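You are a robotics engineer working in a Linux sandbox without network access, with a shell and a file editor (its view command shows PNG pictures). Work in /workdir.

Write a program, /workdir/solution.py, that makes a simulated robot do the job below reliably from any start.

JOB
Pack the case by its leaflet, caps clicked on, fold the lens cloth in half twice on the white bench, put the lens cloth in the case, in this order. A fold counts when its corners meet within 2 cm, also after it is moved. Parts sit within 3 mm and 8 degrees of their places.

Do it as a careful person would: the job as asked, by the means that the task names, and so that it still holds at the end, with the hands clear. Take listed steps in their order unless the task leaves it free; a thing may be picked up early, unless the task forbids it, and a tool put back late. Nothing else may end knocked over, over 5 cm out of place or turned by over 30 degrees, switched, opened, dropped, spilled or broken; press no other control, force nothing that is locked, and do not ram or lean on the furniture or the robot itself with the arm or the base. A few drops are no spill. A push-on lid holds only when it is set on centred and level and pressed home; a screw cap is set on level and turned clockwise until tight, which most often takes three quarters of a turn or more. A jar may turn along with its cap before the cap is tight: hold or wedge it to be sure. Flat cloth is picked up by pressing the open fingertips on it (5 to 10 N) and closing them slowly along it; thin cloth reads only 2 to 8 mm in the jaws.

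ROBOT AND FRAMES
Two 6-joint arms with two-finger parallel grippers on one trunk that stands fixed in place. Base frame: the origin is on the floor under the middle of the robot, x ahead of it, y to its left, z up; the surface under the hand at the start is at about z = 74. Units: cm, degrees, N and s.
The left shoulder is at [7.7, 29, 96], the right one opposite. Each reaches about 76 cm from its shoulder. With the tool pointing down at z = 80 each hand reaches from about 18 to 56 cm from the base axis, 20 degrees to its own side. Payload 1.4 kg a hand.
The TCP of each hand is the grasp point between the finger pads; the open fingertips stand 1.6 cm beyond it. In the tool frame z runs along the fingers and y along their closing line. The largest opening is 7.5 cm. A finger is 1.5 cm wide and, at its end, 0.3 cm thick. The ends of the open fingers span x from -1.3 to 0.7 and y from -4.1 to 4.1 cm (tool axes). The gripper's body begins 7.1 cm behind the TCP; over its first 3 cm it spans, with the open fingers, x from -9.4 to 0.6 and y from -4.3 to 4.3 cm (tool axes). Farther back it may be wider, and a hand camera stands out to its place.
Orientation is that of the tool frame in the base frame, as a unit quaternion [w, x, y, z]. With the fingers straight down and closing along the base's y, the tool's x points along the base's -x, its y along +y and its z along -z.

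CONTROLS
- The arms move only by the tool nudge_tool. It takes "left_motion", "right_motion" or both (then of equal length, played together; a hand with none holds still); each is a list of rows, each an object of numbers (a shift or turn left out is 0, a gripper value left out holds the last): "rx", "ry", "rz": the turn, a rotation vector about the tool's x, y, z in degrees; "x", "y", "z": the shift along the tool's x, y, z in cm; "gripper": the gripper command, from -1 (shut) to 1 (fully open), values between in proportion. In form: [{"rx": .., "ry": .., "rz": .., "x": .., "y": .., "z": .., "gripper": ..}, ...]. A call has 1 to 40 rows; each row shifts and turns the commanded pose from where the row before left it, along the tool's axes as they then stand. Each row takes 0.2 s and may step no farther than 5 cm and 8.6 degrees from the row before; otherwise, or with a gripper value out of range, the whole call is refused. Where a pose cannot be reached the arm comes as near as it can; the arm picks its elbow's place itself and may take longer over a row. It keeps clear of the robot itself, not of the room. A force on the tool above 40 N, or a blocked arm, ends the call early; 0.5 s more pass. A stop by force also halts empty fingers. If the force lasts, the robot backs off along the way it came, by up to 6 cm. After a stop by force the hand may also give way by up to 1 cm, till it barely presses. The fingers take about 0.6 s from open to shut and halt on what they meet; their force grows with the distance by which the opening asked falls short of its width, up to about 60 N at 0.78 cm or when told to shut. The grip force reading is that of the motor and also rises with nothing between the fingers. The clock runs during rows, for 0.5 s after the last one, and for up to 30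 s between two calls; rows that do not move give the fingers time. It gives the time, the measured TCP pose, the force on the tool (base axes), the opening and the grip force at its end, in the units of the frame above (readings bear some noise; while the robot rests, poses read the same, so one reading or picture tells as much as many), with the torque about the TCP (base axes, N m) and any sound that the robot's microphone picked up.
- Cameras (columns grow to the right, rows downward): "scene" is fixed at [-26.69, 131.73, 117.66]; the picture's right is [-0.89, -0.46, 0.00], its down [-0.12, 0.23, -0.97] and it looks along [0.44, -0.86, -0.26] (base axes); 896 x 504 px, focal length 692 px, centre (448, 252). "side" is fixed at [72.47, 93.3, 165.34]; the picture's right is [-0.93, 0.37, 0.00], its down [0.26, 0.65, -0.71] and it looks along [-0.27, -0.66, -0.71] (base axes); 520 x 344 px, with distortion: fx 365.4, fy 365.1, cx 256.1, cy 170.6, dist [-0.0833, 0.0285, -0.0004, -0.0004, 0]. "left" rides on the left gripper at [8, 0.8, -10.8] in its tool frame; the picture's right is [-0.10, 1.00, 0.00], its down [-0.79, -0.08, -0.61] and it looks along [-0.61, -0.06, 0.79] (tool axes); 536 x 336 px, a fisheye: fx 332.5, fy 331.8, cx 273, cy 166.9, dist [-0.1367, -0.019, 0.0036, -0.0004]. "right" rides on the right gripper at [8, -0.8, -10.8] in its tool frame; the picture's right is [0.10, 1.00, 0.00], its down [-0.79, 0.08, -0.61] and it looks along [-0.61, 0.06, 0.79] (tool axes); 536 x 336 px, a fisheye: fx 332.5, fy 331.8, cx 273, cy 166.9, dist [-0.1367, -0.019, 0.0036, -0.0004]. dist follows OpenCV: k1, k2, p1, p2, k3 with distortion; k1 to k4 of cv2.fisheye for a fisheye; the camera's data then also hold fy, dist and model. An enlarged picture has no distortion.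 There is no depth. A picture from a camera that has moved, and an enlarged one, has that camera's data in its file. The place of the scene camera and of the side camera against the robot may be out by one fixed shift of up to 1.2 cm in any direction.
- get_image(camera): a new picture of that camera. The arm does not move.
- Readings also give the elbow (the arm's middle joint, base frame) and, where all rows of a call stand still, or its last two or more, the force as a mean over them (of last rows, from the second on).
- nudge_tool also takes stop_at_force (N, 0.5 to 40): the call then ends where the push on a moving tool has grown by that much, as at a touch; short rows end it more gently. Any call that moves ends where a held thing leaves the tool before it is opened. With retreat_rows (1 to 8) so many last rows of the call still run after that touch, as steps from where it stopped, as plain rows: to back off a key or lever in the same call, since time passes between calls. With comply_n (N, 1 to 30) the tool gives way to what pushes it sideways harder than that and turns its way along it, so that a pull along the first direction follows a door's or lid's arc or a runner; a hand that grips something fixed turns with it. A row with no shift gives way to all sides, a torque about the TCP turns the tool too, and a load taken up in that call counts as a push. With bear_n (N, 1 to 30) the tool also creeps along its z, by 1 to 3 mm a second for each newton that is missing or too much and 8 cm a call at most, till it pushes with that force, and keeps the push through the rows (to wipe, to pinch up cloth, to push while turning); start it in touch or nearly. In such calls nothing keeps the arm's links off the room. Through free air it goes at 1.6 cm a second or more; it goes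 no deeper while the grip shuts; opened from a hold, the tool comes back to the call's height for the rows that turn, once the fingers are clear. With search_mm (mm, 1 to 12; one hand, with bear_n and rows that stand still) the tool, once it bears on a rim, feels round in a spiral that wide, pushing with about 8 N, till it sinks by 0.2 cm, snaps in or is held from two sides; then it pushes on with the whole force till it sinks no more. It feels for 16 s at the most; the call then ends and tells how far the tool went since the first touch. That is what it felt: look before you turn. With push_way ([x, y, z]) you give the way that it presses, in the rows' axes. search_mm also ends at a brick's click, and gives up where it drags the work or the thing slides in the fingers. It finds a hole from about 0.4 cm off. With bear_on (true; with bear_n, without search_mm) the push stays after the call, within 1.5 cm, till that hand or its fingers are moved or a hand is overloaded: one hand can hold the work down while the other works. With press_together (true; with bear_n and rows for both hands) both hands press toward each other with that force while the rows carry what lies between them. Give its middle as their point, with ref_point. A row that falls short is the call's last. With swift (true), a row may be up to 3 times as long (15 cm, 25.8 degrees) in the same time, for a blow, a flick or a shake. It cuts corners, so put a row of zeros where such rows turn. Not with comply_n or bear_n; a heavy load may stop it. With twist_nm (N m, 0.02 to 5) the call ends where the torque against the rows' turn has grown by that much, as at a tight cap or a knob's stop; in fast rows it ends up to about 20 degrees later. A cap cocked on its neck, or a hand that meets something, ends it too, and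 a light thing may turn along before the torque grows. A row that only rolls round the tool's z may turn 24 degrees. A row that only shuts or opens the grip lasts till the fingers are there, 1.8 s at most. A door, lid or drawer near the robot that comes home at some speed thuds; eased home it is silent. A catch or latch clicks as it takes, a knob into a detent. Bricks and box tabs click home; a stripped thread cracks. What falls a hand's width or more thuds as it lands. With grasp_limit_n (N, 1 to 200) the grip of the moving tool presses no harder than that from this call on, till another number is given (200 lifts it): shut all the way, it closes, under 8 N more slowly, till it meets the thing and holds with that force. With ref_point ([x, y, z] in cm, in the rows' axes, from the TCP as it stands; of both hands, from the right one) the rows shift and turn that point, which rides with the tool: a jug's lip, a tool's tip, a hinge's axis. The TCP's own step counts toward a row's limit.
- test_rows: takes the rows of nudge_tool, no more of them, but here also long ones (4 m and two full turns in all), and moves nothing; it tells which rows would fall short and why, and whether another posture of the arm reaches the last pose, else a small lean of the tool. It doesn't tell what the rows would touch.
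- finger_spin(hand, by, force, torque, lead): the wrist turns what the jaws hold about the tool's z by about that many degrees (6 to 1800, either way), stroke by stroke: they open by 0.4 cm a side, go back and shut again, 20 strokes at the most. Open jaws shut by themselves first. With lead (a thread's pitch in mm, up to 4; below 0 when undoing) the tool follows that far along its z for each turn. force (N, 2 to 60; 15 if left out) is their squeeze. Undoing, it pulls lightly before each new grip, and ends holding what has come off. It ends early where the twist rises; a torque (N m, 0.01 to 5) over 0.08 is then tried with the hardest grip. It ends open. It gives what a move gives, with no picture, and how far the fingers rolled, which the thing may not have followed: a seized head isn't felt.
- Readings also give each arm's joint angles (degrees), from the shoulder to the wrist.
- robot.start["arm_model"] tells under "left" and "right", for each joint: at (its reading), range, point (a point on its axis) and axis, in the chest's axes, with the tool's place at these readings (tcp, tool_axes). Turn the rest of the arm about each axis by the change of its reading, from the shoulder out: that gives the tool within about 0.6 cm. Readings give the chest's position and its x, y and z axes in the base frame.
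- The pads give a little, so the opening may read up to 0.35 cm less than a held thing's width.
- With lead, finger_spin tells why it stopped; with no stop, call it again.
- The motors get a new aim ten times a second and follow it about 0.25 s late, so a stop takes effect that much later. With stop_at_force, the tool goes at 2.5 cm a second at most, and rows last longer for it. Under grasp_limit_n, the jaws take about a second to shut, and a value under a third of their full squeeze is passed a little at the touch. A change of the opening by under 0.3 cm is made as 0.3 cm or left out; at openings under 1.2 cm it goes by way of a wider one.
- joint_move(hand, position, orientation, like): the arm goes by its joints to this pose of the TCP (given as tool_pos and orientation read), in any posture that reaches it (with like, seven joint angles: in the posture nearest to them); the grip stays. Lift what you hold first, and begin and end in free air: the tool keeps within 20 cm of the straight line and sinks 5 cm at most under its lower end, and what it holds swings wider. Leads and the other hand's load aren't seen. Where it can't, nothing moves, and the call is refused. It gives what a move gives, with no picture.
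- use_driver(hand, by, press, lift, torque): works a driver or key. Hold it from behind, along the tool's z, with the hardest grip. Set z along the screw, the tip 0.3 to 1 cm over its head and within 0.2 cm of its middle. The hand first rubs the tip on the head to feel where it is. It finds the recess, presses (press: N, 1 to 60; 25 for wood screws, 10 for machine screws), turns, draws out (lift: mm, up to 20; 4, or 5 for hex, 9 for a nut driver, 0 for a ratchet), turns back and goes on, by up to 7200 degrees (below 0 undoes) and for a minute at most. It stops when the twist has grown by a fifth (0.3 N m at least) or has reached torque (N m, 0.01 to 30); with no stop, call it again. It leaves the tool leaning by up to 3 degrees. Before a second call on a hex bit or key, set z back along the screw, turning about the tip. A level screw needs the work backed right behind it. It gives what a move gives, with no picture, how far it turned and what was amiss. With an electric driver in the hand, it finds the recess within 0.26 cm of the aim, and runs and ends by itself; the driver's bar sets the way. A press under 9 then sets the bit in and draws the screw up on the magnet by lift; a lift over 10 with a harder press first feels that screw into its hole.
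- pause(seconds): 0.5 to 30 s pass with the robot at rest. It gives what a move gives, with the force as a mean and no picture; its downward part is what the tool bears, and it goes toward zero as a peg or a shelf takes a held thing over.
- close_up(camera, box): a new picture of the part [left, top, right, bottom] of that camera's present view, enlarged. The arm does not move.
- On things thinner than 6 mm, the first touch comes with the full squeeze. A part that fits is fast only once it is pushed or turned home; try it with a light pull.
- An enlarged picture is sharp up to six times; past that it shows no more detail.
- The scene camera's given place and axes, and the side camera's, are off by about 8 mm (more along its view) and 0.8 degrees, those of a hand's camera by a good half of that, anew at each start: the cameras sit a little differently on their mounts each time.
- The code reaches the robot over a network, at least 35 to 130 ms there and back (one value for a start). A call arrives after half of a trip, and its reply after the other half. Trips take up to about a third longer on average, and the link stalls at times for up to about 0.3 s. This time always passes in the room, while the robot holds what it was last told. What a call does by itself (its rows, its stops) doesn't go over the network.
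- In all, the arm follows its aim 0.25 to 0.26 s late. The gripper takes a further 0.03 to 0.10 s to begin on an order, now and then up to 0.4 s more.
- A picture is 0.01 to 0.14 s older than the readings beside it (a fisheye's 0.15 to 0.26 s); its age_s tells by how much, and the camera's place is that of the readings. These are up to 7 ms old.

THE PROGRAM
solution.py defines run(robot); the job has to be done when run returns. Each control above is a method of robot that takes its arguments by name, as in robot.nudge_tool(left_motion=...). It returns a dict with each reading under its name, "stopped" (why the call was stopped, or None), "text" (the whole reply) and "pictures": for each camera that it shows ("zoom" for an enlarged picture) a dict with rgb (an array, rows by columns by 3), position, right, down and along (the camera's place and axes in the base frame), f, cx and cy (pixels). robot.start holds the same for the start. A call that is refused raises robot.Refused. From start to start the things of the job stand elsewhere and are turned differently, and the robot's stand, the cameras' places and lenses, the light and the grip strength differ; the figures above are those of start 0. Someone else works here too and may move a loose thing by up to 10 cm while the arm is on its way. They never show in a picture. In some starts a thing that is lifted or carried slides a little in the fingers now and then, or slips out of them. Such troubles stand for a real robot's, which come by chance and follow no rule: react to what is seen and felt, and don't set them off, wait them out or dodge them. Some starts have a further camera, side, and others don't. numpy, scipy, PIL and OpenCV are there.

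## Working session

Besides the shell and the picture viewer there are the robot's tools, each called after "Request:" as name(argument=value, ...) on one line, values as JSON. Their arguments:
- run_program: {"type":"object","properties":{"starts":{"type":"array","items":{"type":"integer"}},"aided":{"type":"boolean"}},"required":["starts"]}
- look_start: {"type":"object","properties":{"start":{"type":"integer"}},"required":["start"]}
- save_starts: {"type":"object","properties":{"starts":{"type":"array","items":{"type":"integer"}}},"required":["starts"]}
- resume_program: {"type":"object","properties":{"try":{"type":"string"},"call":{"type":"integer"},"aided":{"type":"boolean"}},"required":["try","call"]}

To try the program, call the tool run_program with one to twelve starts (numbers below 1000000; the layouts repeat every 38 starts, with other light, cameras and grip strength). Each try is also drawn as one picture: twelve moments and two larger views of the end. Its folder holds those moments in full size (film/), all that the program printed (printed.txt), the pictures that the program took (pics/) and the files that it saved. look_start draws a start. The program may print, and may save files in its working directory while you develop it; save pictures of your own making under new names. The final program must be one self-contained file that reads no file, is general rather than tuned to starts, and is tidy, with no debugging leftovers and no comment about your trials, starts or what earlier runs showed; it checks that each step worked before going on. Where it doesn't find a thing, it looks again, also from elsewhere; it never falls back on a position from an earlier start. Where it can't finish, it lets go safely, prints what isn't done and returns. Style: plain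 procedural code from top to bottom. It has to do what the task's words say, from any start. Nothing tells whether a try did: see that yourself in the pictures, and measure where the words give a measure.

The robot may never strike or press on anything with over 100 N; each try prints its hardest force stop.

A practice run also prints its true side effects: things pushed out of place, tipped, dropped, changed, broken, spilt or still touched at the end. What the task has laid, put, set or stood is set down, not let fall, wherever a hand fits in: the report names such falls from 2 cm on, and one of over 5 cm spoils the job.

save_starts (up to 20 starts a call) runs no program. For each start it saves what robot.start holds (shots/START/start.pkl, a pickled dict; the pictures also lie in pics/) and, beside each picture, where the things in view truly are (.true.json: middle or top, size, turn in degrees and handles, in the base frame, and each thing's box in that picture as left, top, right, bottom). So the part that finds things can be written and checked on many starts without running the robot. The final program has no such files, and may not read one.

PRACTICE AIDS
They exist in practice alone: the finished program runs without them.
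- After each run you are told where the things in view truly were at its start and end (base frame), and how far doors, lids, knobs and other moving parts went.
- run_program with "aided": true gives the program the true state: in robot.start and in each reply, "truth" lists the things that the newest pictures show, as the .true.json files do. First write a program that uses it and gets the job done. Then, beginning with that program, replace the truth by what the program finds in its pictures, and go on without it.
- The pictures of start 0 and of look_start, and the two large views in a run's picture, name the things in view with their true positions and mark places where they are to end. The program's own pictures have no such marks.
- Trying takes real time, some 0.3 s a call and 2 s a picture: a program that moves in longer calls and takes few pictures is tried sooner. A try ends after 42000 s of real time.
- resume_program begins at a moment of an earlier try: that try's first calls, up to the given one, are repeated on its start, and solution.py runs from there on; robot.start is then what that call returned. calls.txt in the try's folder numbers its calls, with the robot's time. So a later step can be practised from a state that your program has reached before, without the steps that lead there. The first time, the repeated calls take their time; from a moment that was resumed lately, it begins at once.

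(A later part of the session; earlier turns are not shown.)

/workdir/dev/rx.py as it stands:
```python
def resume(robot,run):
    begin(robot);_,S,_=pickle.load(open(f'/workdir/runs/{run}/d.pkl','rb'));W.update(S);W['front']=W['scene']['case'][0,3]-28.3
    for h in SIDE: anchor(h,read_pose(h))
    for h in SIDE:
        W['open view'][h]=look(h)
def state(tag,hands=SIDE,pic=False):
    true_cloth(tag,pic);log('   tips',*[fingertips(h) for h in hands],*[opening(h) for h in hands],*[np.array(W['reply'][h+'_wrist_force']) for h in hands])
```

Request:
run_program(starts=[49,38,40,44,48,64], aided=true)

```text
start 49: the program ran to its end; ended at 605 s after 772 calls; force stops 0; side effects: none; picture: runs/079_start49/film.png
truly, at the start (base frame, cm): polish tin middle [38.0, -22.0, 75.6], turned -149.0 degrees; eye loupe middle [39.4, -46.9, 75.8], turned -65.0 degrees; lens brush middle [28.4, -19.5, 77.8], turned 173.0 degrees; dust blower middle [30.0, -39.6, 78.6], turned -156.0 degrees; swab tube middle [38.0, -32.6, 77.5], turned -173.0 degrees; lens cleaner middle [34.2, -14.1, 78.1], turned 105.0 degrees; cleaner cap middle [33.0, -5.1, 75.3], turned 153.0 degrees; swab cap middle [38.8, -6.2, 74.7], turned -56.0 degrees; polish cap middle [29.2, -28.3, 74.6], turned 79.0 degrees; lens cloth middle [51.2, 20.3, 74.0], its own corners [[39.4, 37.3, 74.1], [34.4, 9.7, 74.1], [62.2, 4.1, 74.1], [67.3, 31.7, 74.1]], 100% lying open; white bench top [59.0, -6.5, 74.0], turned -90.0 degrees; case top [53.0, -30.9, 74.5], turned -90.0 degrees; blue case middle [53.0, -24.5, 75.2], turned -90.0 degrees
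truly, at the end (base frame, cm): polish tin middle [38.0, -22.0, 75.6], turned -149.0 degrees; eye loupe middle [53.4, -1.0, 75.8], turned -72.0 degrees; lens brush middle [28.4, -19.5, 77.8], turned 173.0 degrees; dust blower middle [30.0, -39.6, 78.6], turned -156.0 degrees; swab tube middle [38.0, -32.6, 77.5], turned -173.0 degrees; lens cleaner middle [34.2, -14.1, 78.1], turned 105.0 degrees; cleaner cap middle [33.0, -5.1, 75.3], turned 153.0 degrees; swab cap middle [38.8, -6.2, 74.7], turned -56.0 degrees; polish cap middle [29.2, -28.3, 74.6], turned 79.0 degrees; lens cloth middle [51.2, 20.3, 74.0], its own corners [[39.4, 37.3, 74.1], [34.4, 9.7, 74.1], [62.2, 4.1, 74.1], [67.3, 31.7, 74.1]], 100% lying open; white bench top [59.0, -6.5, 74.0], turned -90.0 degrees; case top [52.9, -30.8, 74.5], turned -90.0 degrees; blue case middle [52.9, -24.4, 75.2], turned -90.0 degrees
FAILED e %s does not get into its place' % name)
<run_path>.Trouble: the loupe does not get into its place

PACK [('loupe', [6.7, 17.0], -0.5, 0), ('tin', [-8.7, -10.2], -0.5, 0), ('blower', [-22.9, -21.6], -0.5, 0), ('brush', [-24.5, -7.7], -0.5, 0), ('cleaner', [-24.9, 3.9], -0.5, 0), ('swab tube', [-21.1, -20.8], -0.4, 0), ('tin cap', [-17.5, -16.5], -2.9, 0), ('swab cap', [-20.3, 5.6], -6.5, 0), ('cleaner cap', [-26.1, 12.9], -6.7, 0)]

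start 38: the program ran to its end; ended at 1466 s after 2159 calls; force stops 0; side effects: none; picture: runs/079_start38/film.png
truly, at the start (base frame, cm): polish tin middle [50.0, -36.8, 75.6], turned -76.0 degrees; eye loupe middle [42.6, -5.4, 75.8], turned 135.0 degrees; lens brush middle [50.4, 5.6, 77.8], turned 85.0 degrees; dust blower middle [42.1, -26.5, 78.6], turned -91.0 degrees; swab tube middle [42.6, -18.0, 77.5], turned 134.0 degrees; lens cleaner middle [36.1, -23.1, 78.1], turned 18.0 degrees; cleaner cap middle [33.7, 13.6, 75.3], turned 55.0 degrees; swab cap middle [43.3, 4.5, 74.7], turned -6.0 degrees; polish cap middle [34.0, -12.3, 74.6], turned -91.0 degrees; lens cloth middle [58.3, 26.6, 74.0], its own corners [[41.6, 38.7, 74.1], [46.1, 10.9, 74.1], [74.1, 14.9, 74.1], [69.6, 42.7, 74.1]], 100% lying open; white bench top [64.0, 3.5, 74.0], turned -90.0 degrees; case top [58.0, -20.9, 74.5], turned -90.0 degrees; blue case middle [58.0, -14.5, 75.2], turned -90.0 degrees
truly, at the end (base frame, cm): polish tin middle [51.8, -2.0, 76.1], turned -19.0 degrees; eye loupe middle [51.7, -8.2, 76.3], turned 144.0 degrees; lens brush middle [57.9, -1.9, 78.3], turned 65.0 degrees; dust blower middle [57.9, -8.1, 79.1], turned -70.0 degrees; swab tube middle [64.1, -2.0, 77.9], turned 136.0 degrees; lens cleaner middle [64.1, -8.2, 78.6], turned -22.0 degrees; cleaner cap middle [64.1, -8.2, 82.0], turned 11.0 degrees; swab cap middle [64.1, -2.0, 81.2], turned -26.0 degrees; polish cap middle [51.8, -2.0, 77.5], turned -81.0 degrees; lens cloth middle [58.3, 26.6, 74.0], its own corners [[41.6, 38.7, 74.1], [46.1, 10.9, 74.1], [74.1, 14.9, 74.1], [69.6, 42.7, 74.1]], 100% lying open; white bench top [64.0, 3.5, 74.0],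 turned -90.0 degrees; case top [58.0, -21.0, 74.5], turned -90.0 degrees; blue case middle [58.0, -14.6, 75.2], turned -90.0 degrees; leaflet middle [85.0, -0.8, 87.3], turned -88.0 degrees
PACK OK

start 40: the program ran to its end; ended at 1507 s after 2225 calls; force stops 0; side effects: none; picture: runs/079_start40/film.png
truly, at the start (base frame, cm): polish tin middle [32.6, -22.6, 75.6], turned 166.0 degrees; eye loupe middle [41.4, -40.7, 75.8], turned 97.0 degrees; lens brush middle [21.5, -10.8, 77.8], turned -116.0 degrees; dust blower middle [25.6, -33.8, 78.6], turned 62.0 degrees; swab tube middle [23.6, 0.8, 77.5], turned -37.0 degrees; lens cleaner middle [33.2, -13.3, 78.1], turned -110.0 degrees; cleaner cap middle [32.9, 4.2, 75.3], turned -62.0 degrees; swab cap middle [28.1, -8.2, 74.7], turned 176.0 degrees; polish cap middle [24.5, -19.0, 74.6], turned 15.0 degrees; lens cloth middle [42.8, 28.2, 74.0], its own corners [[23.9, 36.8, 74.1], [33.8, 10.5, 74.1], [60.5, 19.9, 74.1], [50.7, 46.2, 74.1]], 100% lying open; white bench top [54.0, 3.5, 74.0], turned -90.0 degrees; case top [48.0, -20.9, 74.5], turned -90.0 degrees; blue case middle [48.0, -14.5, 75.2], turned -90.0 degrees
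truly, at the end (base frame, cm): polish tin middle [41.8, -1.9, 76.1], turned -165.0 degrees; eye loupe middle [41.7, -8.2, 76.3], turned 149.0 degrees; lens brush middle [48.0, -2.0, 78.3], turned -35.0 degrees; dust blower middle [47.9, -8.1, 79.1], turned 62.0 degrees; swab tube middle [54.2, -2.0, 77.9], turned -106.0 degrees; lens cleaner middle [54.2, -8.1, 78.6], turned -120.0 degrees; cleaner cap middle [54.2, -8.1, 82.0], turned -92.0 degrees; swab cap middle [54.2, -2.0, 81.2], turned 146.0 degrees; polish cap middle [41.8, -1.9, 77.5], turned 56.0 degrees; lens cloth middle [42.8, 28.2, 74.0], its own corners [[23.9, 36.8, 74.1], [33.8, 10.5, 74.1], [60.5, 19.9, 74.1], [50.7, 46.2, 74.1]], 100% lying open; white bench top [54.0, 3.5, 74.0], turned -90.0 degrees; case top [48.0, -21.0, 74.5], turned -90.0 degrees; blue case middle [48.0, -14.6, 75.2], turned -90.0 degrees; leaflet middle [74.6, -13.3, 87.3], turned -86.0 degrees
PACK OK

start 44: the program ran to its end; ended at 1046 s after 967 calls; force stops 1, the hardest at 44 N; side effects: none; picture: runs/079_start44/film.png
truly, at the start (base frame, cm): polish tin middle [41.8, -21.6, 75.6], turned -82.0 degrees; eye loupe middle [39.5, 15.6, 75.8], turned -176.0 degrees; lens brush middle [47.9, -7.6, 77.8], turned -89.0 degrees; dust blower middle [49.9, -42.2, 78.6], turned 51.0 degrees; swab tube middle [46.8, -27.7, 77.5], turned -31.0 degrees; lens cleaner middle [49.0, 2.8, 78.1], turned 37.0 degrees; cleaner cap middle [42.3, 2.3, 75.3], turned 174.0 degrees; swab cap middle [39.9, -7.7, 74.7], turned -107.0 degrees; polish cap middle [47.0, -13.1, 74.6], turned -7.0 degrees; lens cloth middle [54.9, 25.3, 74.0], its own corners [[39.0, 38.5, 74.1], [41.6, 10.4, 74.1],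 [69.9, 12.6, 74.1], [67.3, 40.6, 74.1]], 100% lying open; white bench top [69.0, 3.5, 74.0], turned -90.0 degrees; case top [63.0, -20.9, 74.5], turned -90.0 degrees; blue case middle [63.0, -14.5, 75.2], turned -90.0 degrees
truly, at the end (base frame, cm): polish tin middle [43.1, -8.6, 77.1], turned -85.0 degrees; eye loupe middle [45.0, -14.6, 76.3], turned -165.0 degrees; lens brush middle [46.3, -5.7, 77.2], turned -105.0 degrees; dust blower middle [50.8, -12.6, 79.1], turned 130.0 degrees; swab tube middle [54.8, -4.8, 77.9], turned -107.0 degrees; lens cleaner middle [56.8, -10.7, 78.6], turned 34.0 degrees; cleaner cap middle [42.3, 2.3, 75.3], turned 174.0 degrees; swab cap middle [48.5, -9.4, 76.6], turned -20.0 degrees; polish cap middle [42.4, -9.2, 78.2], turned -23.0 degrees; lens cloth middle [54.9, 25.3, 74.0], its own corners [[39.0, 38.5, 74.1], [41.6, 10.4, 74.1], [69.9, 12.6, 74.1], [67.3, 40.6, 74.1]], 100% lying open; white bench top [69.0, 3.5, 74.0], turned -90.0 degrees; case top [54.8, -24.8, 74.5], turned -72.0 degrees; blue case middle [52.8, -18.7, 75.2], turned -72.0 degrees; leaflet middle [86.6, -16.5, 87.3], turned -96.0 degrees
FAILED ise Trouble('the %s is not to be found' % name)
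<run_path>.Trouble: the swab cap is not to be found

PACK [('tin', [0.1, 0.0], 1.0, 39), ('brush', [-2.2, 1.8], -1.1, 83), ('tin cap', [-0.8, -0.4], 0.7, 39), ('swab cap', [-7.4, -2.4], -4.6, 0), ('cleaner cap', [-9.7, 16.8], -6.7, 0)]

start 48: the program ran to its end; ended at 1501 s after 1741 calls; force stops 0; side effects: none; picture: runs/079_start48/film.png
truly, at the start (base frame, cm): polish tin middle [55.2, -37.2, 75.6], turned -91.0 degrees; eye loupe middle [40.8, -20.8, 75.8], turned 139.0 degrees; lens brush middle [49.8, 3.7, 77.8], turned -177.0 degrees; dust blower middle [47.3, -28.2, 78.6], turned -171.0 degrees; swab tube middle [41.3, -34.6, 77.5], turned 176.0 degrees; lens cleaner middle [48.4, -9.7, 78.1], turned 58.0 degrees; cleaner cap middle [38.2, 10.6, 75.3], turned -22.0 degrees; swab cap middle [43.0, -0.1, 74.7], turned 6.0 degrees; polish cap middle [41.1, -10.1, 74.6], turned 26.0 degrees; lens cloth middle [61.3, 31.5, 74.0], its own corners [[45.8, 45.1, 74.1], [47.6, 17.1, 74.1], [75.9, 18.3, 74.4], [74.2, 46.4, 74.1]], 100% lying open; white bench top [69.0, 8.5, 74.0], turned -90.0 degrees; case top [63.0, -15.9, 74.5], turned -90.0 degrees
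truly, at the end (base frame, cm): polish tin middle [52.0, 4.4, 76.1], turned -108.0 degrees; eye loupe middle [52.5, -1.7, 76.3], turned 175.0 degrees; lens brush middle [58.0, 5.2, 78.3], turned -152.0 degrees; dust blower middle [58.8, -1.0, 79.1], turned -113.0 degrees; swab tube middle [53.7, 10.9, 75.3], turned -110.0 degrees; lens cleaner middle [64.9, -0.4, 78.6], turned 66.0 degrees; cleaner cap middle [38.2, 10.6, 75.3], turned -22.0 degrees; swab cap middle [50.7, 12.0, 75.4], turned 69.0 degrees; polish cap middle [52.0, 4.4, 77.5], turned 51.0 degrees; lens cloth middle [61.3, 31.5, 74.0], its own corners [[45.8, 45.1, 74.1], [47.6, 17.1, 74.1], [75.9, 18.3, 74.4], [74.2, 46.4, 74.1]], 100% lying open; white bench top [69.0, 8.5, 74.0], turned -90.0 degrees; case top [60.0, -13.8, 74.5], turned -84.0 degrees; blue case middle [59.3, -7.4, 75.2], turned -84.0 degrees
FAILED  bring the %s to its place' % name)
<run_path>.Trouble: no hand can bring the swab cap to its place

PACK [('swab tube', [-9.9, 6.2], -2.6, 89), ('swab cap', [-12.7, 7.6], -5.8, 89), ('cleaner cap', [-25.3, 13.7], -6.7, 0)]

start 64: the program ran to its end; ended at 680 s after 902 calls; force stops 0; side effects: none; picture: runs/079_start64/film.png
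truly, at the start (base frame, cm): polish tin middle [24.5, -43.8, 75.6], turned -166.0 degrees; eye loupe middle [31.7, -46.7, 75.8], turned -68.0 degrees; lens brush middle [36.9, -8.7, 77.8], turned 71.0 degrees; dust blower middle [27.4, -25.4, 78.6], turned -96.0 degrees; swab tube middle [21.1, -27.7, 77.5], turned 174.0 degrees; lens cleaner middle [30.7, -11.7, 78.1], turned -71.0 degrees; cleaner cap middle [26.6, -4.8, 75.3], turned -125.0 degrees; swab cap middle [34.0, -21.5, 74.7], turned 68.0 degrees; polish cap middle [30.3, -33.4, 74.6], turned 87.0 degrees; lens cloth middle [45.2, 15.0, 74.0], its own corners [[28.1, 26.5, 74.1], [33.5, -1.1, 74.1], [61.4, 3.9, 74.1], [56.0, 31.5, 74.1]], 100% lying open; white bench top [54.0, -11.5, 74.0], turned -90.0 degrees; case top [48.0, -35.9, 74.5], turned -90.0 degrees; blue case middle [48.0, -29.5, 75.2], turned -90.0 degrees; leaflet middle [72.5, -25.2, 87.3], turned -81.0 degrees
truly, at the end (base frame, cm): polish tin middle [41.9, -16.9, 76.1], turned -75.0 degrees; eye loupe middle [41.8, -23.1, 76.3], turned -3.0 degrees; lens brush middle [48.0, -16.9, 78.3], turned 50.0 degrees; dust blower middle [48.0, -23.0, 79.1], turned -91.0 degrees; swab tube middle [54.2, -16.9, 77.9], turned -36.0 degrees; lens cleaner middle [54.2, -23.1, 78.6], turned -101.0 degrees; cleaner cap middle [54.2, -23.1, 82.0], turned 175.0 degrees; swab cap middle [54.2, -16.9, 81.2], turned 117.0 degrees; polish cap middle [41.9, -16.9, 77.5], turned 166.0 degrees; lens cloth middle [45.2, 15.0, 74.0], its own corners [[28.1, 26.5, 74.1], [33.5, -1.1, 74.1], [61.4, 3.9, 74.1], [56.0, 31.5, 74.1]], 100% lying open; white bench top [54.0, -11.5, 74.0], turned -90.0 degrees; case top [48.0, -35.9, 74.5], turned -90.0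 degrees; blue case middle [48.0, -29.5, 75.2], turned -90.0 degrees; leaflet middle [72.5, -25.2, 87.3], turned -81.0 degrees; lamp hood middle [42.5, 68.0, 76.8], turned -90.0 degrees; spot lens middle [32.5, 71.5, 74.5], turned -90.0 degrees
PACK OK
```

```bash
cd /workdir/runs; sq(){ sed -E 's/ +/ /g; s/\[ /[/g; s/ \]/]/g; s/([ \[-])0\./\1./g'; }; head -24 079_start49/log.txt | sq; echo; head -30 079_start64/log.txt | sq; cat 079_*/log.txt | grep TROUBLE | sed 's/.*Trouble: //' | sort | uniq -c; cat 079_*/log.txt | grep -o " n[23] " | sort | uniq -c
```

```text
34 60.8 PLAN loupe right pitch 20.0 z 3.8 [-10. 20.] [40. 20.] 
 fit v15 .94 602 [.08 -.04 -.05]
 fit v17 .89 608 [-.09 .22 .03]
 down .98 [.07 .02 .04] 5.59
 up .97 [.07 .04 .06] 3.48
 held c55 v26 n3 .9 [-.02 .11 3.15] [-. .] err [.17 .22 -.13] tilt 1 grip [.1 -. .6]
 held c63 v30 n2 .86 [.01 .1 1.59] [-. 1.] err [.1 .15 -.19] tilt 1 grip [.1 .1 .4]
 held c68 v34 n2 .92 [.21 .22 -.19] [1. .] err [.09 .24 -.28] tilt 1 grip [-.1 .1 .6]
 IN .19
 seat v38 loupe .89 [-.25 -.5 -.02 -7.25 2.36] err [-.13 -.33 -.12] 0
75 117.6 PLAN loupe right pitch 28.0 z 3.8 [50. 21.] [40. 28.] 
 fit v39 .78 401 [.24 .33 -.]
 fit v41 .86 408 [-.12 .01 -.06]
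 down .87 [-.05 . -.02] 5.59
 up .88 [.64 .02 .05] 3.48
 held c93 v50 n3 .92 [.63 .18 3.65] [-1. -7.] err [.04 .16 -.05] tilt 7 grip [.2 .5 7.9]
 held c103 v54 n2 .89 [.01 -.07 1.71] [. -.] err [.1 .19 -.17] tilt 0 grip [.3 .4 7.9]
 held c108 v58 n2 .91 [.66 -.44 1.38] [-. -2.] err [.09 .11 -.1] tilt 1 grip [.2 .5 7.9]
 IN -1.38
 held c113 v62 n2 .9 [.35 -.3 1.58] [-. -.] err [.1 .14 -.1] tilt 0 grip [.2 .4 7.6]
 held c118 v66 n2 .86 [.03 -.01 1.57] [1. .] err [.1 .15 -.12] tilt 1 grip [.3 .4 7.8]
 held c123 v70 n2 .89 [.82 -.42 1.37] [-. -2.] err [.11 .13 -.12] tilt 1 grip [.3 .4 7.9]
 IN -1.37
 held c128 v74 n2 .91 [.47 -.27 1.55] [. -.] err [.08 .14 -.13] tilt 0 grip [.3 .4 7.7]

34 65.9 PLAN loupe right pitch 10.0 z 3.7 [-30. 10.] [9. 10.] 
 fit v15 .92 576 [-. -.03 .01]
 fit v17 .97 598 [-.03 .15 -.03]
 down .98 [-.03 .06 .07] 5.59
 up .98 [.07 -.05 .17] 3.48
 held c53 v26 n3 .88 [-.2 -.09 3.35] [-. .] err [.09 .05 -.14] tilt 1 grip [.1 .2 .2]
 held c60 v30 n3 .79 [.03 .04 1.61] [-. 1.] err [.1 .12 -.08] tilt 1 grip [.1 .2 .1]
 held c65 v34 n3 .84 [-.56 .08 -.16] [-. 8.] err [-.15 .09 -.27] tilt 0 grip [. .1 -7.4]
 IN .16
 held c70 v38 n2 .82 [-.39 .05 1.14] [. 7.] err [.29 .08 -.66] tilt 1 grip [.4 -.4 -5.9]
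 held c85 v42 n3 .86 [-.08 .02 2.44] [1. -4.] err [.06 .02 -.05] tilt 3 grip [.1 .3 .9]
 held c92 v46 n3 .82 [-.06 .03 1.69] [. -1.] err [.06 .06 -.1] tilt 1 grip [. .2 .8]
 held c97 v50 n3 .86 [-.5 -.06 -.2] [. 8.] err [-.19 .05 -.3] tilt 0 grip [.1 .1 -7.2]
 IN .2
 held c102 v54 n3 .84 [-.07 -.04 2.23] [1. -.] err [.1 .08 -.05] tilt 0 grip [.1 .2 .6]
 held c109 v58 n2 .89 [-.43 -.01 1.74] [1. 2.] err [-.2 .06 .06] tilt 1 grip [-.1 .4 -.9]
 held c115 v62 n3 .81 [.17 -.05 1.58] [1. -.] err [.03 .12 -.1] tilt 0 grip [.1 .2 .9]
 held c121 v66 n3 .83 [-.16 -.12 1.61] [. 1.] err [.04 .1 -.08] tilt 0 grip [.1 .2 .4]
 held c126 v70 n3 .85 [.43 -.21 1.39] [-. -1.] err [.08 .12 -.09] tilt 1 grip [.1 .2 1.2]
 IN -1.39
 held c131 v74 n3 .82 [-.13 -.24 1.61] [-. 1.] err [-.01 .11 -.07] tilt 1 grip [.1 .2 .4]
 held c136 v78 n3 .8 [.28 -.02 1.6] [-. -.] err [.02 .09 -.09] tilt 0 grip [.1 .2 .7]
 held c144 v82 n3 .86 [.23 .08 1.97] [. -1.] err [.05 .05 -.11] tilt 0 grip [.1 .3 1.1]
 held c149 v86 n3 .85 [.43 -.02 1.4] [. -1.] err [.06 .1 -.08] tilt 0 grip [. .3 1.2]
 IN -1.4
 held c154 v90 n3 .84 [.14 -.04 1.68] [. -.] err [. .03 -.1] tilt 0 grip [.1 .3 1.2]
 held c160 v94 n3 .82 [.11 .04 1.71] [. .] err [.07 .11 -.08] tilt 0 grip [.1 .2 1.1]
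 held c169 v98 n3 .81 [.02 .14 1.84] [. 1.] err [.08 .08 -.04] tilt 1 grip [.1 .2 .9]
 held c174 v102 n3 .84 [.44 .15 1.41] [. -1.] err [.04 .07 -.07] tilt 0 grip [-. .2 1.1]
 IN -1.41
      2 the blower does not go in
      1 the brush does not go in
      2 the cleaner does not go in
     17 the loupe does not go in
      1 the loupe has slid in the fingers
      2 the swab cap has slid in the fingers
      1 the swab cap is not seen in the fingers
      1 the swab tube has slid in the fingers
      1 the tin cap has slid in the fingers
    128  n2 
    809  n3 
```

```bash
cd /workdir/runs; cat > ../dev/sq <<'EOF'
#!/bin/bash
sed -E 's/ +/ /g; s/\[ /[/g; s/ \]/]/g; s/([ \[-])0\./\1./g' | cut -c1-${1:-150}
EOF
chmod +x ../dev/sq; for d in 079_*; do echo $d; awk '/PLAN/{printf "\n %s %s:",$4,$5} / IN /{printf " %.1f",-$2} /clicked/{printf " F%s",$4} /TROUBLE/{printf " T"}' $d/log.txt | tr -d '\n'; echo; done; grep -n -m1 "MOVED.* case" -B14 -A3 079_start44/log.txt | ../dev/sq;  grep -n -m1 "MOVED.* case" -B14 -A3 079_start48/log.txt | ../dev/sq
```

```text
079_start38
 loupe right: -0.2 -0.2 -0.2 1.3 1.2 1.4 T loupe right: -0.3 -0.2 -0.2 -0.3 1.4 1.4 T loupe right: 1.4 -0.3 -0.2 1.3 1.4 1.4 T loupe right: 1.4 1.4 -0.2 1.4 1.4 -0.1 T loupe right: 1.4 1.2 1.4 1.4 -0.0 -0.3 T loupe right: 1.4 1.4 -0.2 -0.2 1.4 1.4 T loupe right: -0.2 -0.3 -0.1 -0.2 -0.3 1.4 T loupe right: 0.0 tin right: 0.0 blower right: 0.2 brush right: 1.4 1.3 0.1 cleaner right: 1.3 0.3 swab tube: -0.0 tin cap: 0.0 F16 swab cap: 0.1 0.3 F20 cleaner cap: 0.0 F16
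079_start40
 loupe right: 1.3 -0.3 -0.3 1.4 -0.2 -0.3 T loupe right: -0.4 -0.3 -0.4 1.4 -0.1 1.4 T loupe right: -0.2 -0.3 -0.2 1.4 -0.1 1.3 T loupe right: -0.2 1.4 1.4 -0.2 -0.2 -0.2 T loupe right: -0.2 -0.2 -0.2 -0.2 1.4 1.4 T loupe right: 1.4 -0.3 -0.2 1.4 -0.3 1.4 T loupe right: -0.2 -0.3 -0.3 1.2 -0.2 1.3 T loupe right: 1.2 -0.2 -0.2 1.4 -0.1 -0.2 T loupe right: -0.0 tin right: 0.0 blower right: 0.9 1.1 -0.0 1.1 1.4 -0.1 T blower right: 1.4 -0.0 brush right: brush right: brush right: brush left: 1.2 1.4 0.1 cleaner right: 0.1 swab tube: 1.3 1.3 0.1 tin cap: 0.1 F20 swab cap: 0.0 F12 cleaner cap: 0.5 F24
079_start44
 loupe right: 1.4 -0.3 0.2 tin right: 0.3 blower right: -0.0 brush right: 1.3 0.3 cleaner right: 1.3 1.4 0.1 swab tube: T swab tube: swab tube: 1.4 1.4 0.4 tin cap: 0.0 F12 swab cap: T swab cap: 0.8 -0.2 -4.0 T swab cap: swab cap:
079_start48
 loupe right: -0.1 tin right: tin right: tin right: -0.1 blower right: 1.3 1.3 1.2 1.5 -0.1 1.1 T blower right: 1.1 1.2 1.2 1.5 1.1 -0.0 brush left: 1.2 1.4 1.3 1.4 1.4 1.4 T brush left: 0.0 cleaner right: 1.3 1.4 1.3 1.6 1.5 1.5 T cleaner right: 1.4 1.7 1.7 1.5 1.2 1.5 T cleaner right: 0.7 swab tube: swab tube: 1.3 0.0 tin cap: 0.6 0.7 -0.0 F16 swab cap: T swab cap: else r[3][:2,3]);return:
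079_start49
 loupe right: -0.2 loupe right: 1.4 1.4 1.1 -0.0 loupe right: 1.4 1.4 1.1 1.4 -0.2 loupe right: 0.0 loupe right: 1.1 -0.0 loupe right: 1.3 1.5 0.9 0.9 0.2 1.1 T loupe right: -0.2 loupe right: 1.4 -0.3 T loupe right:
079_start64
 loupe right: -0.2 -0.2 1.4 1.4 1.4 1.4 T loupe right: 1.4 1.3 -0.2 -0.1 0.0 tin right: 0.0 blower right: 0.0 brush right: 0.1 cleaner right: 0.1 swab tube: 0.2 tin cap: 0.6 0.4 T tin cap: 0.4 0.3 0.0 F20 swab cap: 0.1 F12 cleaner cap: 0.5 F16
162- IN .21
163- held c831 v361 n2 .91 [.18 -.03 .03] [. -5.] err [.36 .4 -.36] tilt 1 grip [-.1 . 6.4]
164- MOVED 834 swab tube [69. -1.7 78.1] [69.3 -1.6 78.] 0 settle hover
165- held c845 v363 n2 .87 [-.89 -.13 .85] [. -4.] err [.4 .5 -.21] tilt 4 grip [-. . 6.3]
166- held c859 v365 n2 .86 [-.36 .02 1.33] [. -6.] err [.58 .48 -.25] tilt 7 grip [-.1 . 7.7]
167- held c869 v367 n2 .8 [-.63 -.12 .7] [-. -8.] err [.33 .44 -.19] tilt 13 grip [-.2 .2 11.4]
168- held c885 v371 n3 .98 [-.86 .04 .35] [1. -32.] err [.34 -. -.33] tilt 34 grip [-.5 .7 35.9]
169- MOVED 886 tin [56.8 -1.6 76.1] [50.4 -4.8 76.1] 0 follow glide
170- MOVED 886 loupe [56.9 -7.9 76.3] [51.2 -11. 76.3] 0 follow glide
171- MOVED 886 brush [63.1 -1.6 78.3] [55.8 -4.4 78.5] 16 follow glide
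172- MOVED 886 blower [63.1 -7.7 79.1] [57.2 -10.3 79.2] 3 follow glide
173- MOVED 886 swab tube [69.4 -1.5 78.] [62.7 -3.1 77.9] 0 follow glide
174- MOVED 886 cleaner [69.3 -7.8 78.6] [63.5 -9.3 78.6] 0 follow glide
175- MOVED 886 tin cap [56.8 -1.6 77.5] [50.4 -4.8 77.5] 0 follow glide
176: MOVED 886 case [63.1 -14.2 75.2] [58.2 -16.4 75.2] 0 follow glide
177- MOVED 887 tin [50.4 -4.8 76.1] [49. -5.5 76.1] 0 follow glide
178- MOVED 887 loupe [51.2 -11. 76.3] [50. -11.7 76.3] 0 follow glide
179- MOVED 887 brush [55.8 -4.4 78.5] [54.3 -5. 78.5] 17 follow glide
300- up .99 [-.19 .01 .04] 2.69
301- held c1657 v845 n2 .78 [.11 -.06 3.16] [. -1.] err [.48 .28 -.52] tilt 1 grip [-.2 -.1 .6]
302- held c1673 v849 n3 .67 .51 .43 .42 [.03 -.62 1.48] [3. -5.] err [-.12 -.31 -.62] tilt 0 grip [-.3 .3 5.3]
303- held c1685 v853 n3 .72 .46 .59 .4 [-.35 -.08 .56] [2. -3.] err [-.08 -.19 -.52] tilt 3 grip [-.3 .3 5.2]
304- held c1701 v857 n3 .67 .55 .62 .45 [-.21 .17 .88] [-2. -4.] err [.14 .03 -.61] tilt 5 grip [-.3 .3 7.5]
305- held c1713 v861 n3 .67 .55 .53 .41 [.81 -.07 .41] [-2. -42.] err [.62 -.24 -1.18] tilt 4 grip [-1.2 .6 44.4]
306- ! 1714 None heard: snap
307- MOVED 1714 tin [57. 3.1 76.1] [54.6 3.5 76.1] 0 follow glide
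308- MOVED 1714 loupe [56.9 -3.1 76.3] [54.9 -2.7 76.3] 0 follow glide
309- MOVED 1714 brush [63.1 3.1 78.3] [60.8 3.8 78.4] 4 follow glide
310- MOVED 1714 blower [63.2 -3.1 79.1] [61.2 -2.3 79.1] 0 follow glide
311- MOVED 1714 swab tube [69.3 3.1 77.9] [61.4 6.9 79.4] 121 follow glide
312- MOVED 1714 cleaner [69.3 -3.1 78.6] [67.3 -1.9 78.6] 0 follow glide
313- MOVED 1714 tin cap [57. 3.1 77.5] [54.6 3.5 77.5] 0 follow glide
314: MOVED 1714 case [63.1 -9.5 75.2] [61.5 -8.7 75.2] 0 follow glide
315- MOVED 1715 tin [54.6 3.5 76.1] [52. 4.4 76.1] 0 follow glide
316- MOVED 1715 loupe [54.9 -2.7 76.3] [52.6 -1.7 76.3] 0 follow glide
317- MOVED 1715 brush [60.8 3.8 78.4] [58.4 4.7 78.4] 10 follow glide
```

```bash
cd /workdir; ls; ls dev; wc -l dev/p*.py dev/y*.py dev/dbg.py dev/cx.py dev/rx.py; cat dev/b.sh
```

```text
__pycache__
dev
pics
runs
shots
solution.py
start0
summ.txt
v
b.sh
c0.py
cal.pkl
cn.py
cr.py
cx.py
dbg.py
e1.py
e2.py
e3.py
e4.py
e5.py
ed.py
fl.py
fs.py
g1.py
g2.py
k1.py
last.sh
lay.py
lib0.py
log.txt
mk.sh
mock.py
mont.py
off.py
old1
p1.py
p2.py
p3.py
p4.py
p5.py
p6.py
p7.py
p7_v4.py
p7_v5.py
p7_v6.py
p8.py
p8_old.py
p8_sfold.py
p8_v2.py
p8_v3.py
p8_v4.py
p8_v5.py
p8_v6.py
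p8_v7.py
queue.txt
r1.py
r2.py
rx.py
sight.pkl
sight2.pkl
sq
summ.py
sv.py
t1.py
t10.py
t11.py
t12.py
t13.py
t14.py
t15.py
t16.py
t17.py
t18.py
t19.py
t2.py
t20.py
t21.py
t22.py
t23.py
t24.py
t25.py
t26.py
t27.py
t28.py
t29.py
t3.py
t30.py
t31.py
t32.py
t33.py
t34.py
t35.py
t36.py
t4.py
t40.py
t41.py
t42.py
t5.py
t50.py
t51.py
t52.py
t53.py
t6.py
t60.py
t61.py
t62.py
t63.py
t64.py
t7.py
t70.py
t71.py
t72.py
t73.py
t74.py
t75.py
t76.py
t8.py
t9.py
tv.py
vis0.py
vw.py
x1.py
x10.py
x11.py
x12.py
x13.py
x14.py
x15.py
x16.py
x17.py
x18.py
x19.py
x2.py
x20.py
x21.py
x22.py
x23.py
x24.py
x25.py
x26.py
x27.py
x28.py
x29.py
x3.py
x30.py
x31.py
x4.py
x5.py
x6.py
x7.py
x8.py
x9.py
y0.py
y1.py
y2.py
y3.py
y4.py
zv.py
   203 dev/p1.py
   248 dev/p2.py
   259 dev/p3.py
   307 dev/p4.py
    85 dev/p5.py
   264 dev/p6.py
   111 dev/p7.py
   114 dev/p7_v4.py
   128 dev/p7_v5.py
   114 dev/p7_v6.py
   461 dev/p8.py
   180 dev/p8_old.py
   366 dev/p8_sfold.py
   313 dev/p8_v2.py
   318 dev/p8_v3.py
   352 dev/p8_v4.py
   407 dev/p8_v5.py
   441 dev/p8_v6.py
   438 dev/p8_v7.py
    16 dev/y0.py
    20 dev/y1.py
    19 dev/y2.py
    28 dev/y3.py
    51 dev/y4.py
    22 dev/dbg.py
    20 dev/cx.py
     7 dev/rx.py
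  5292 total
#!/bin/bash
cd /workdir/dev; ./mk.sh p1.py p2.py p3.py p4.py p5.py p6.py p7.py p8.py dbg.py cx.py rx.py y0.py y2.py "$@"
```

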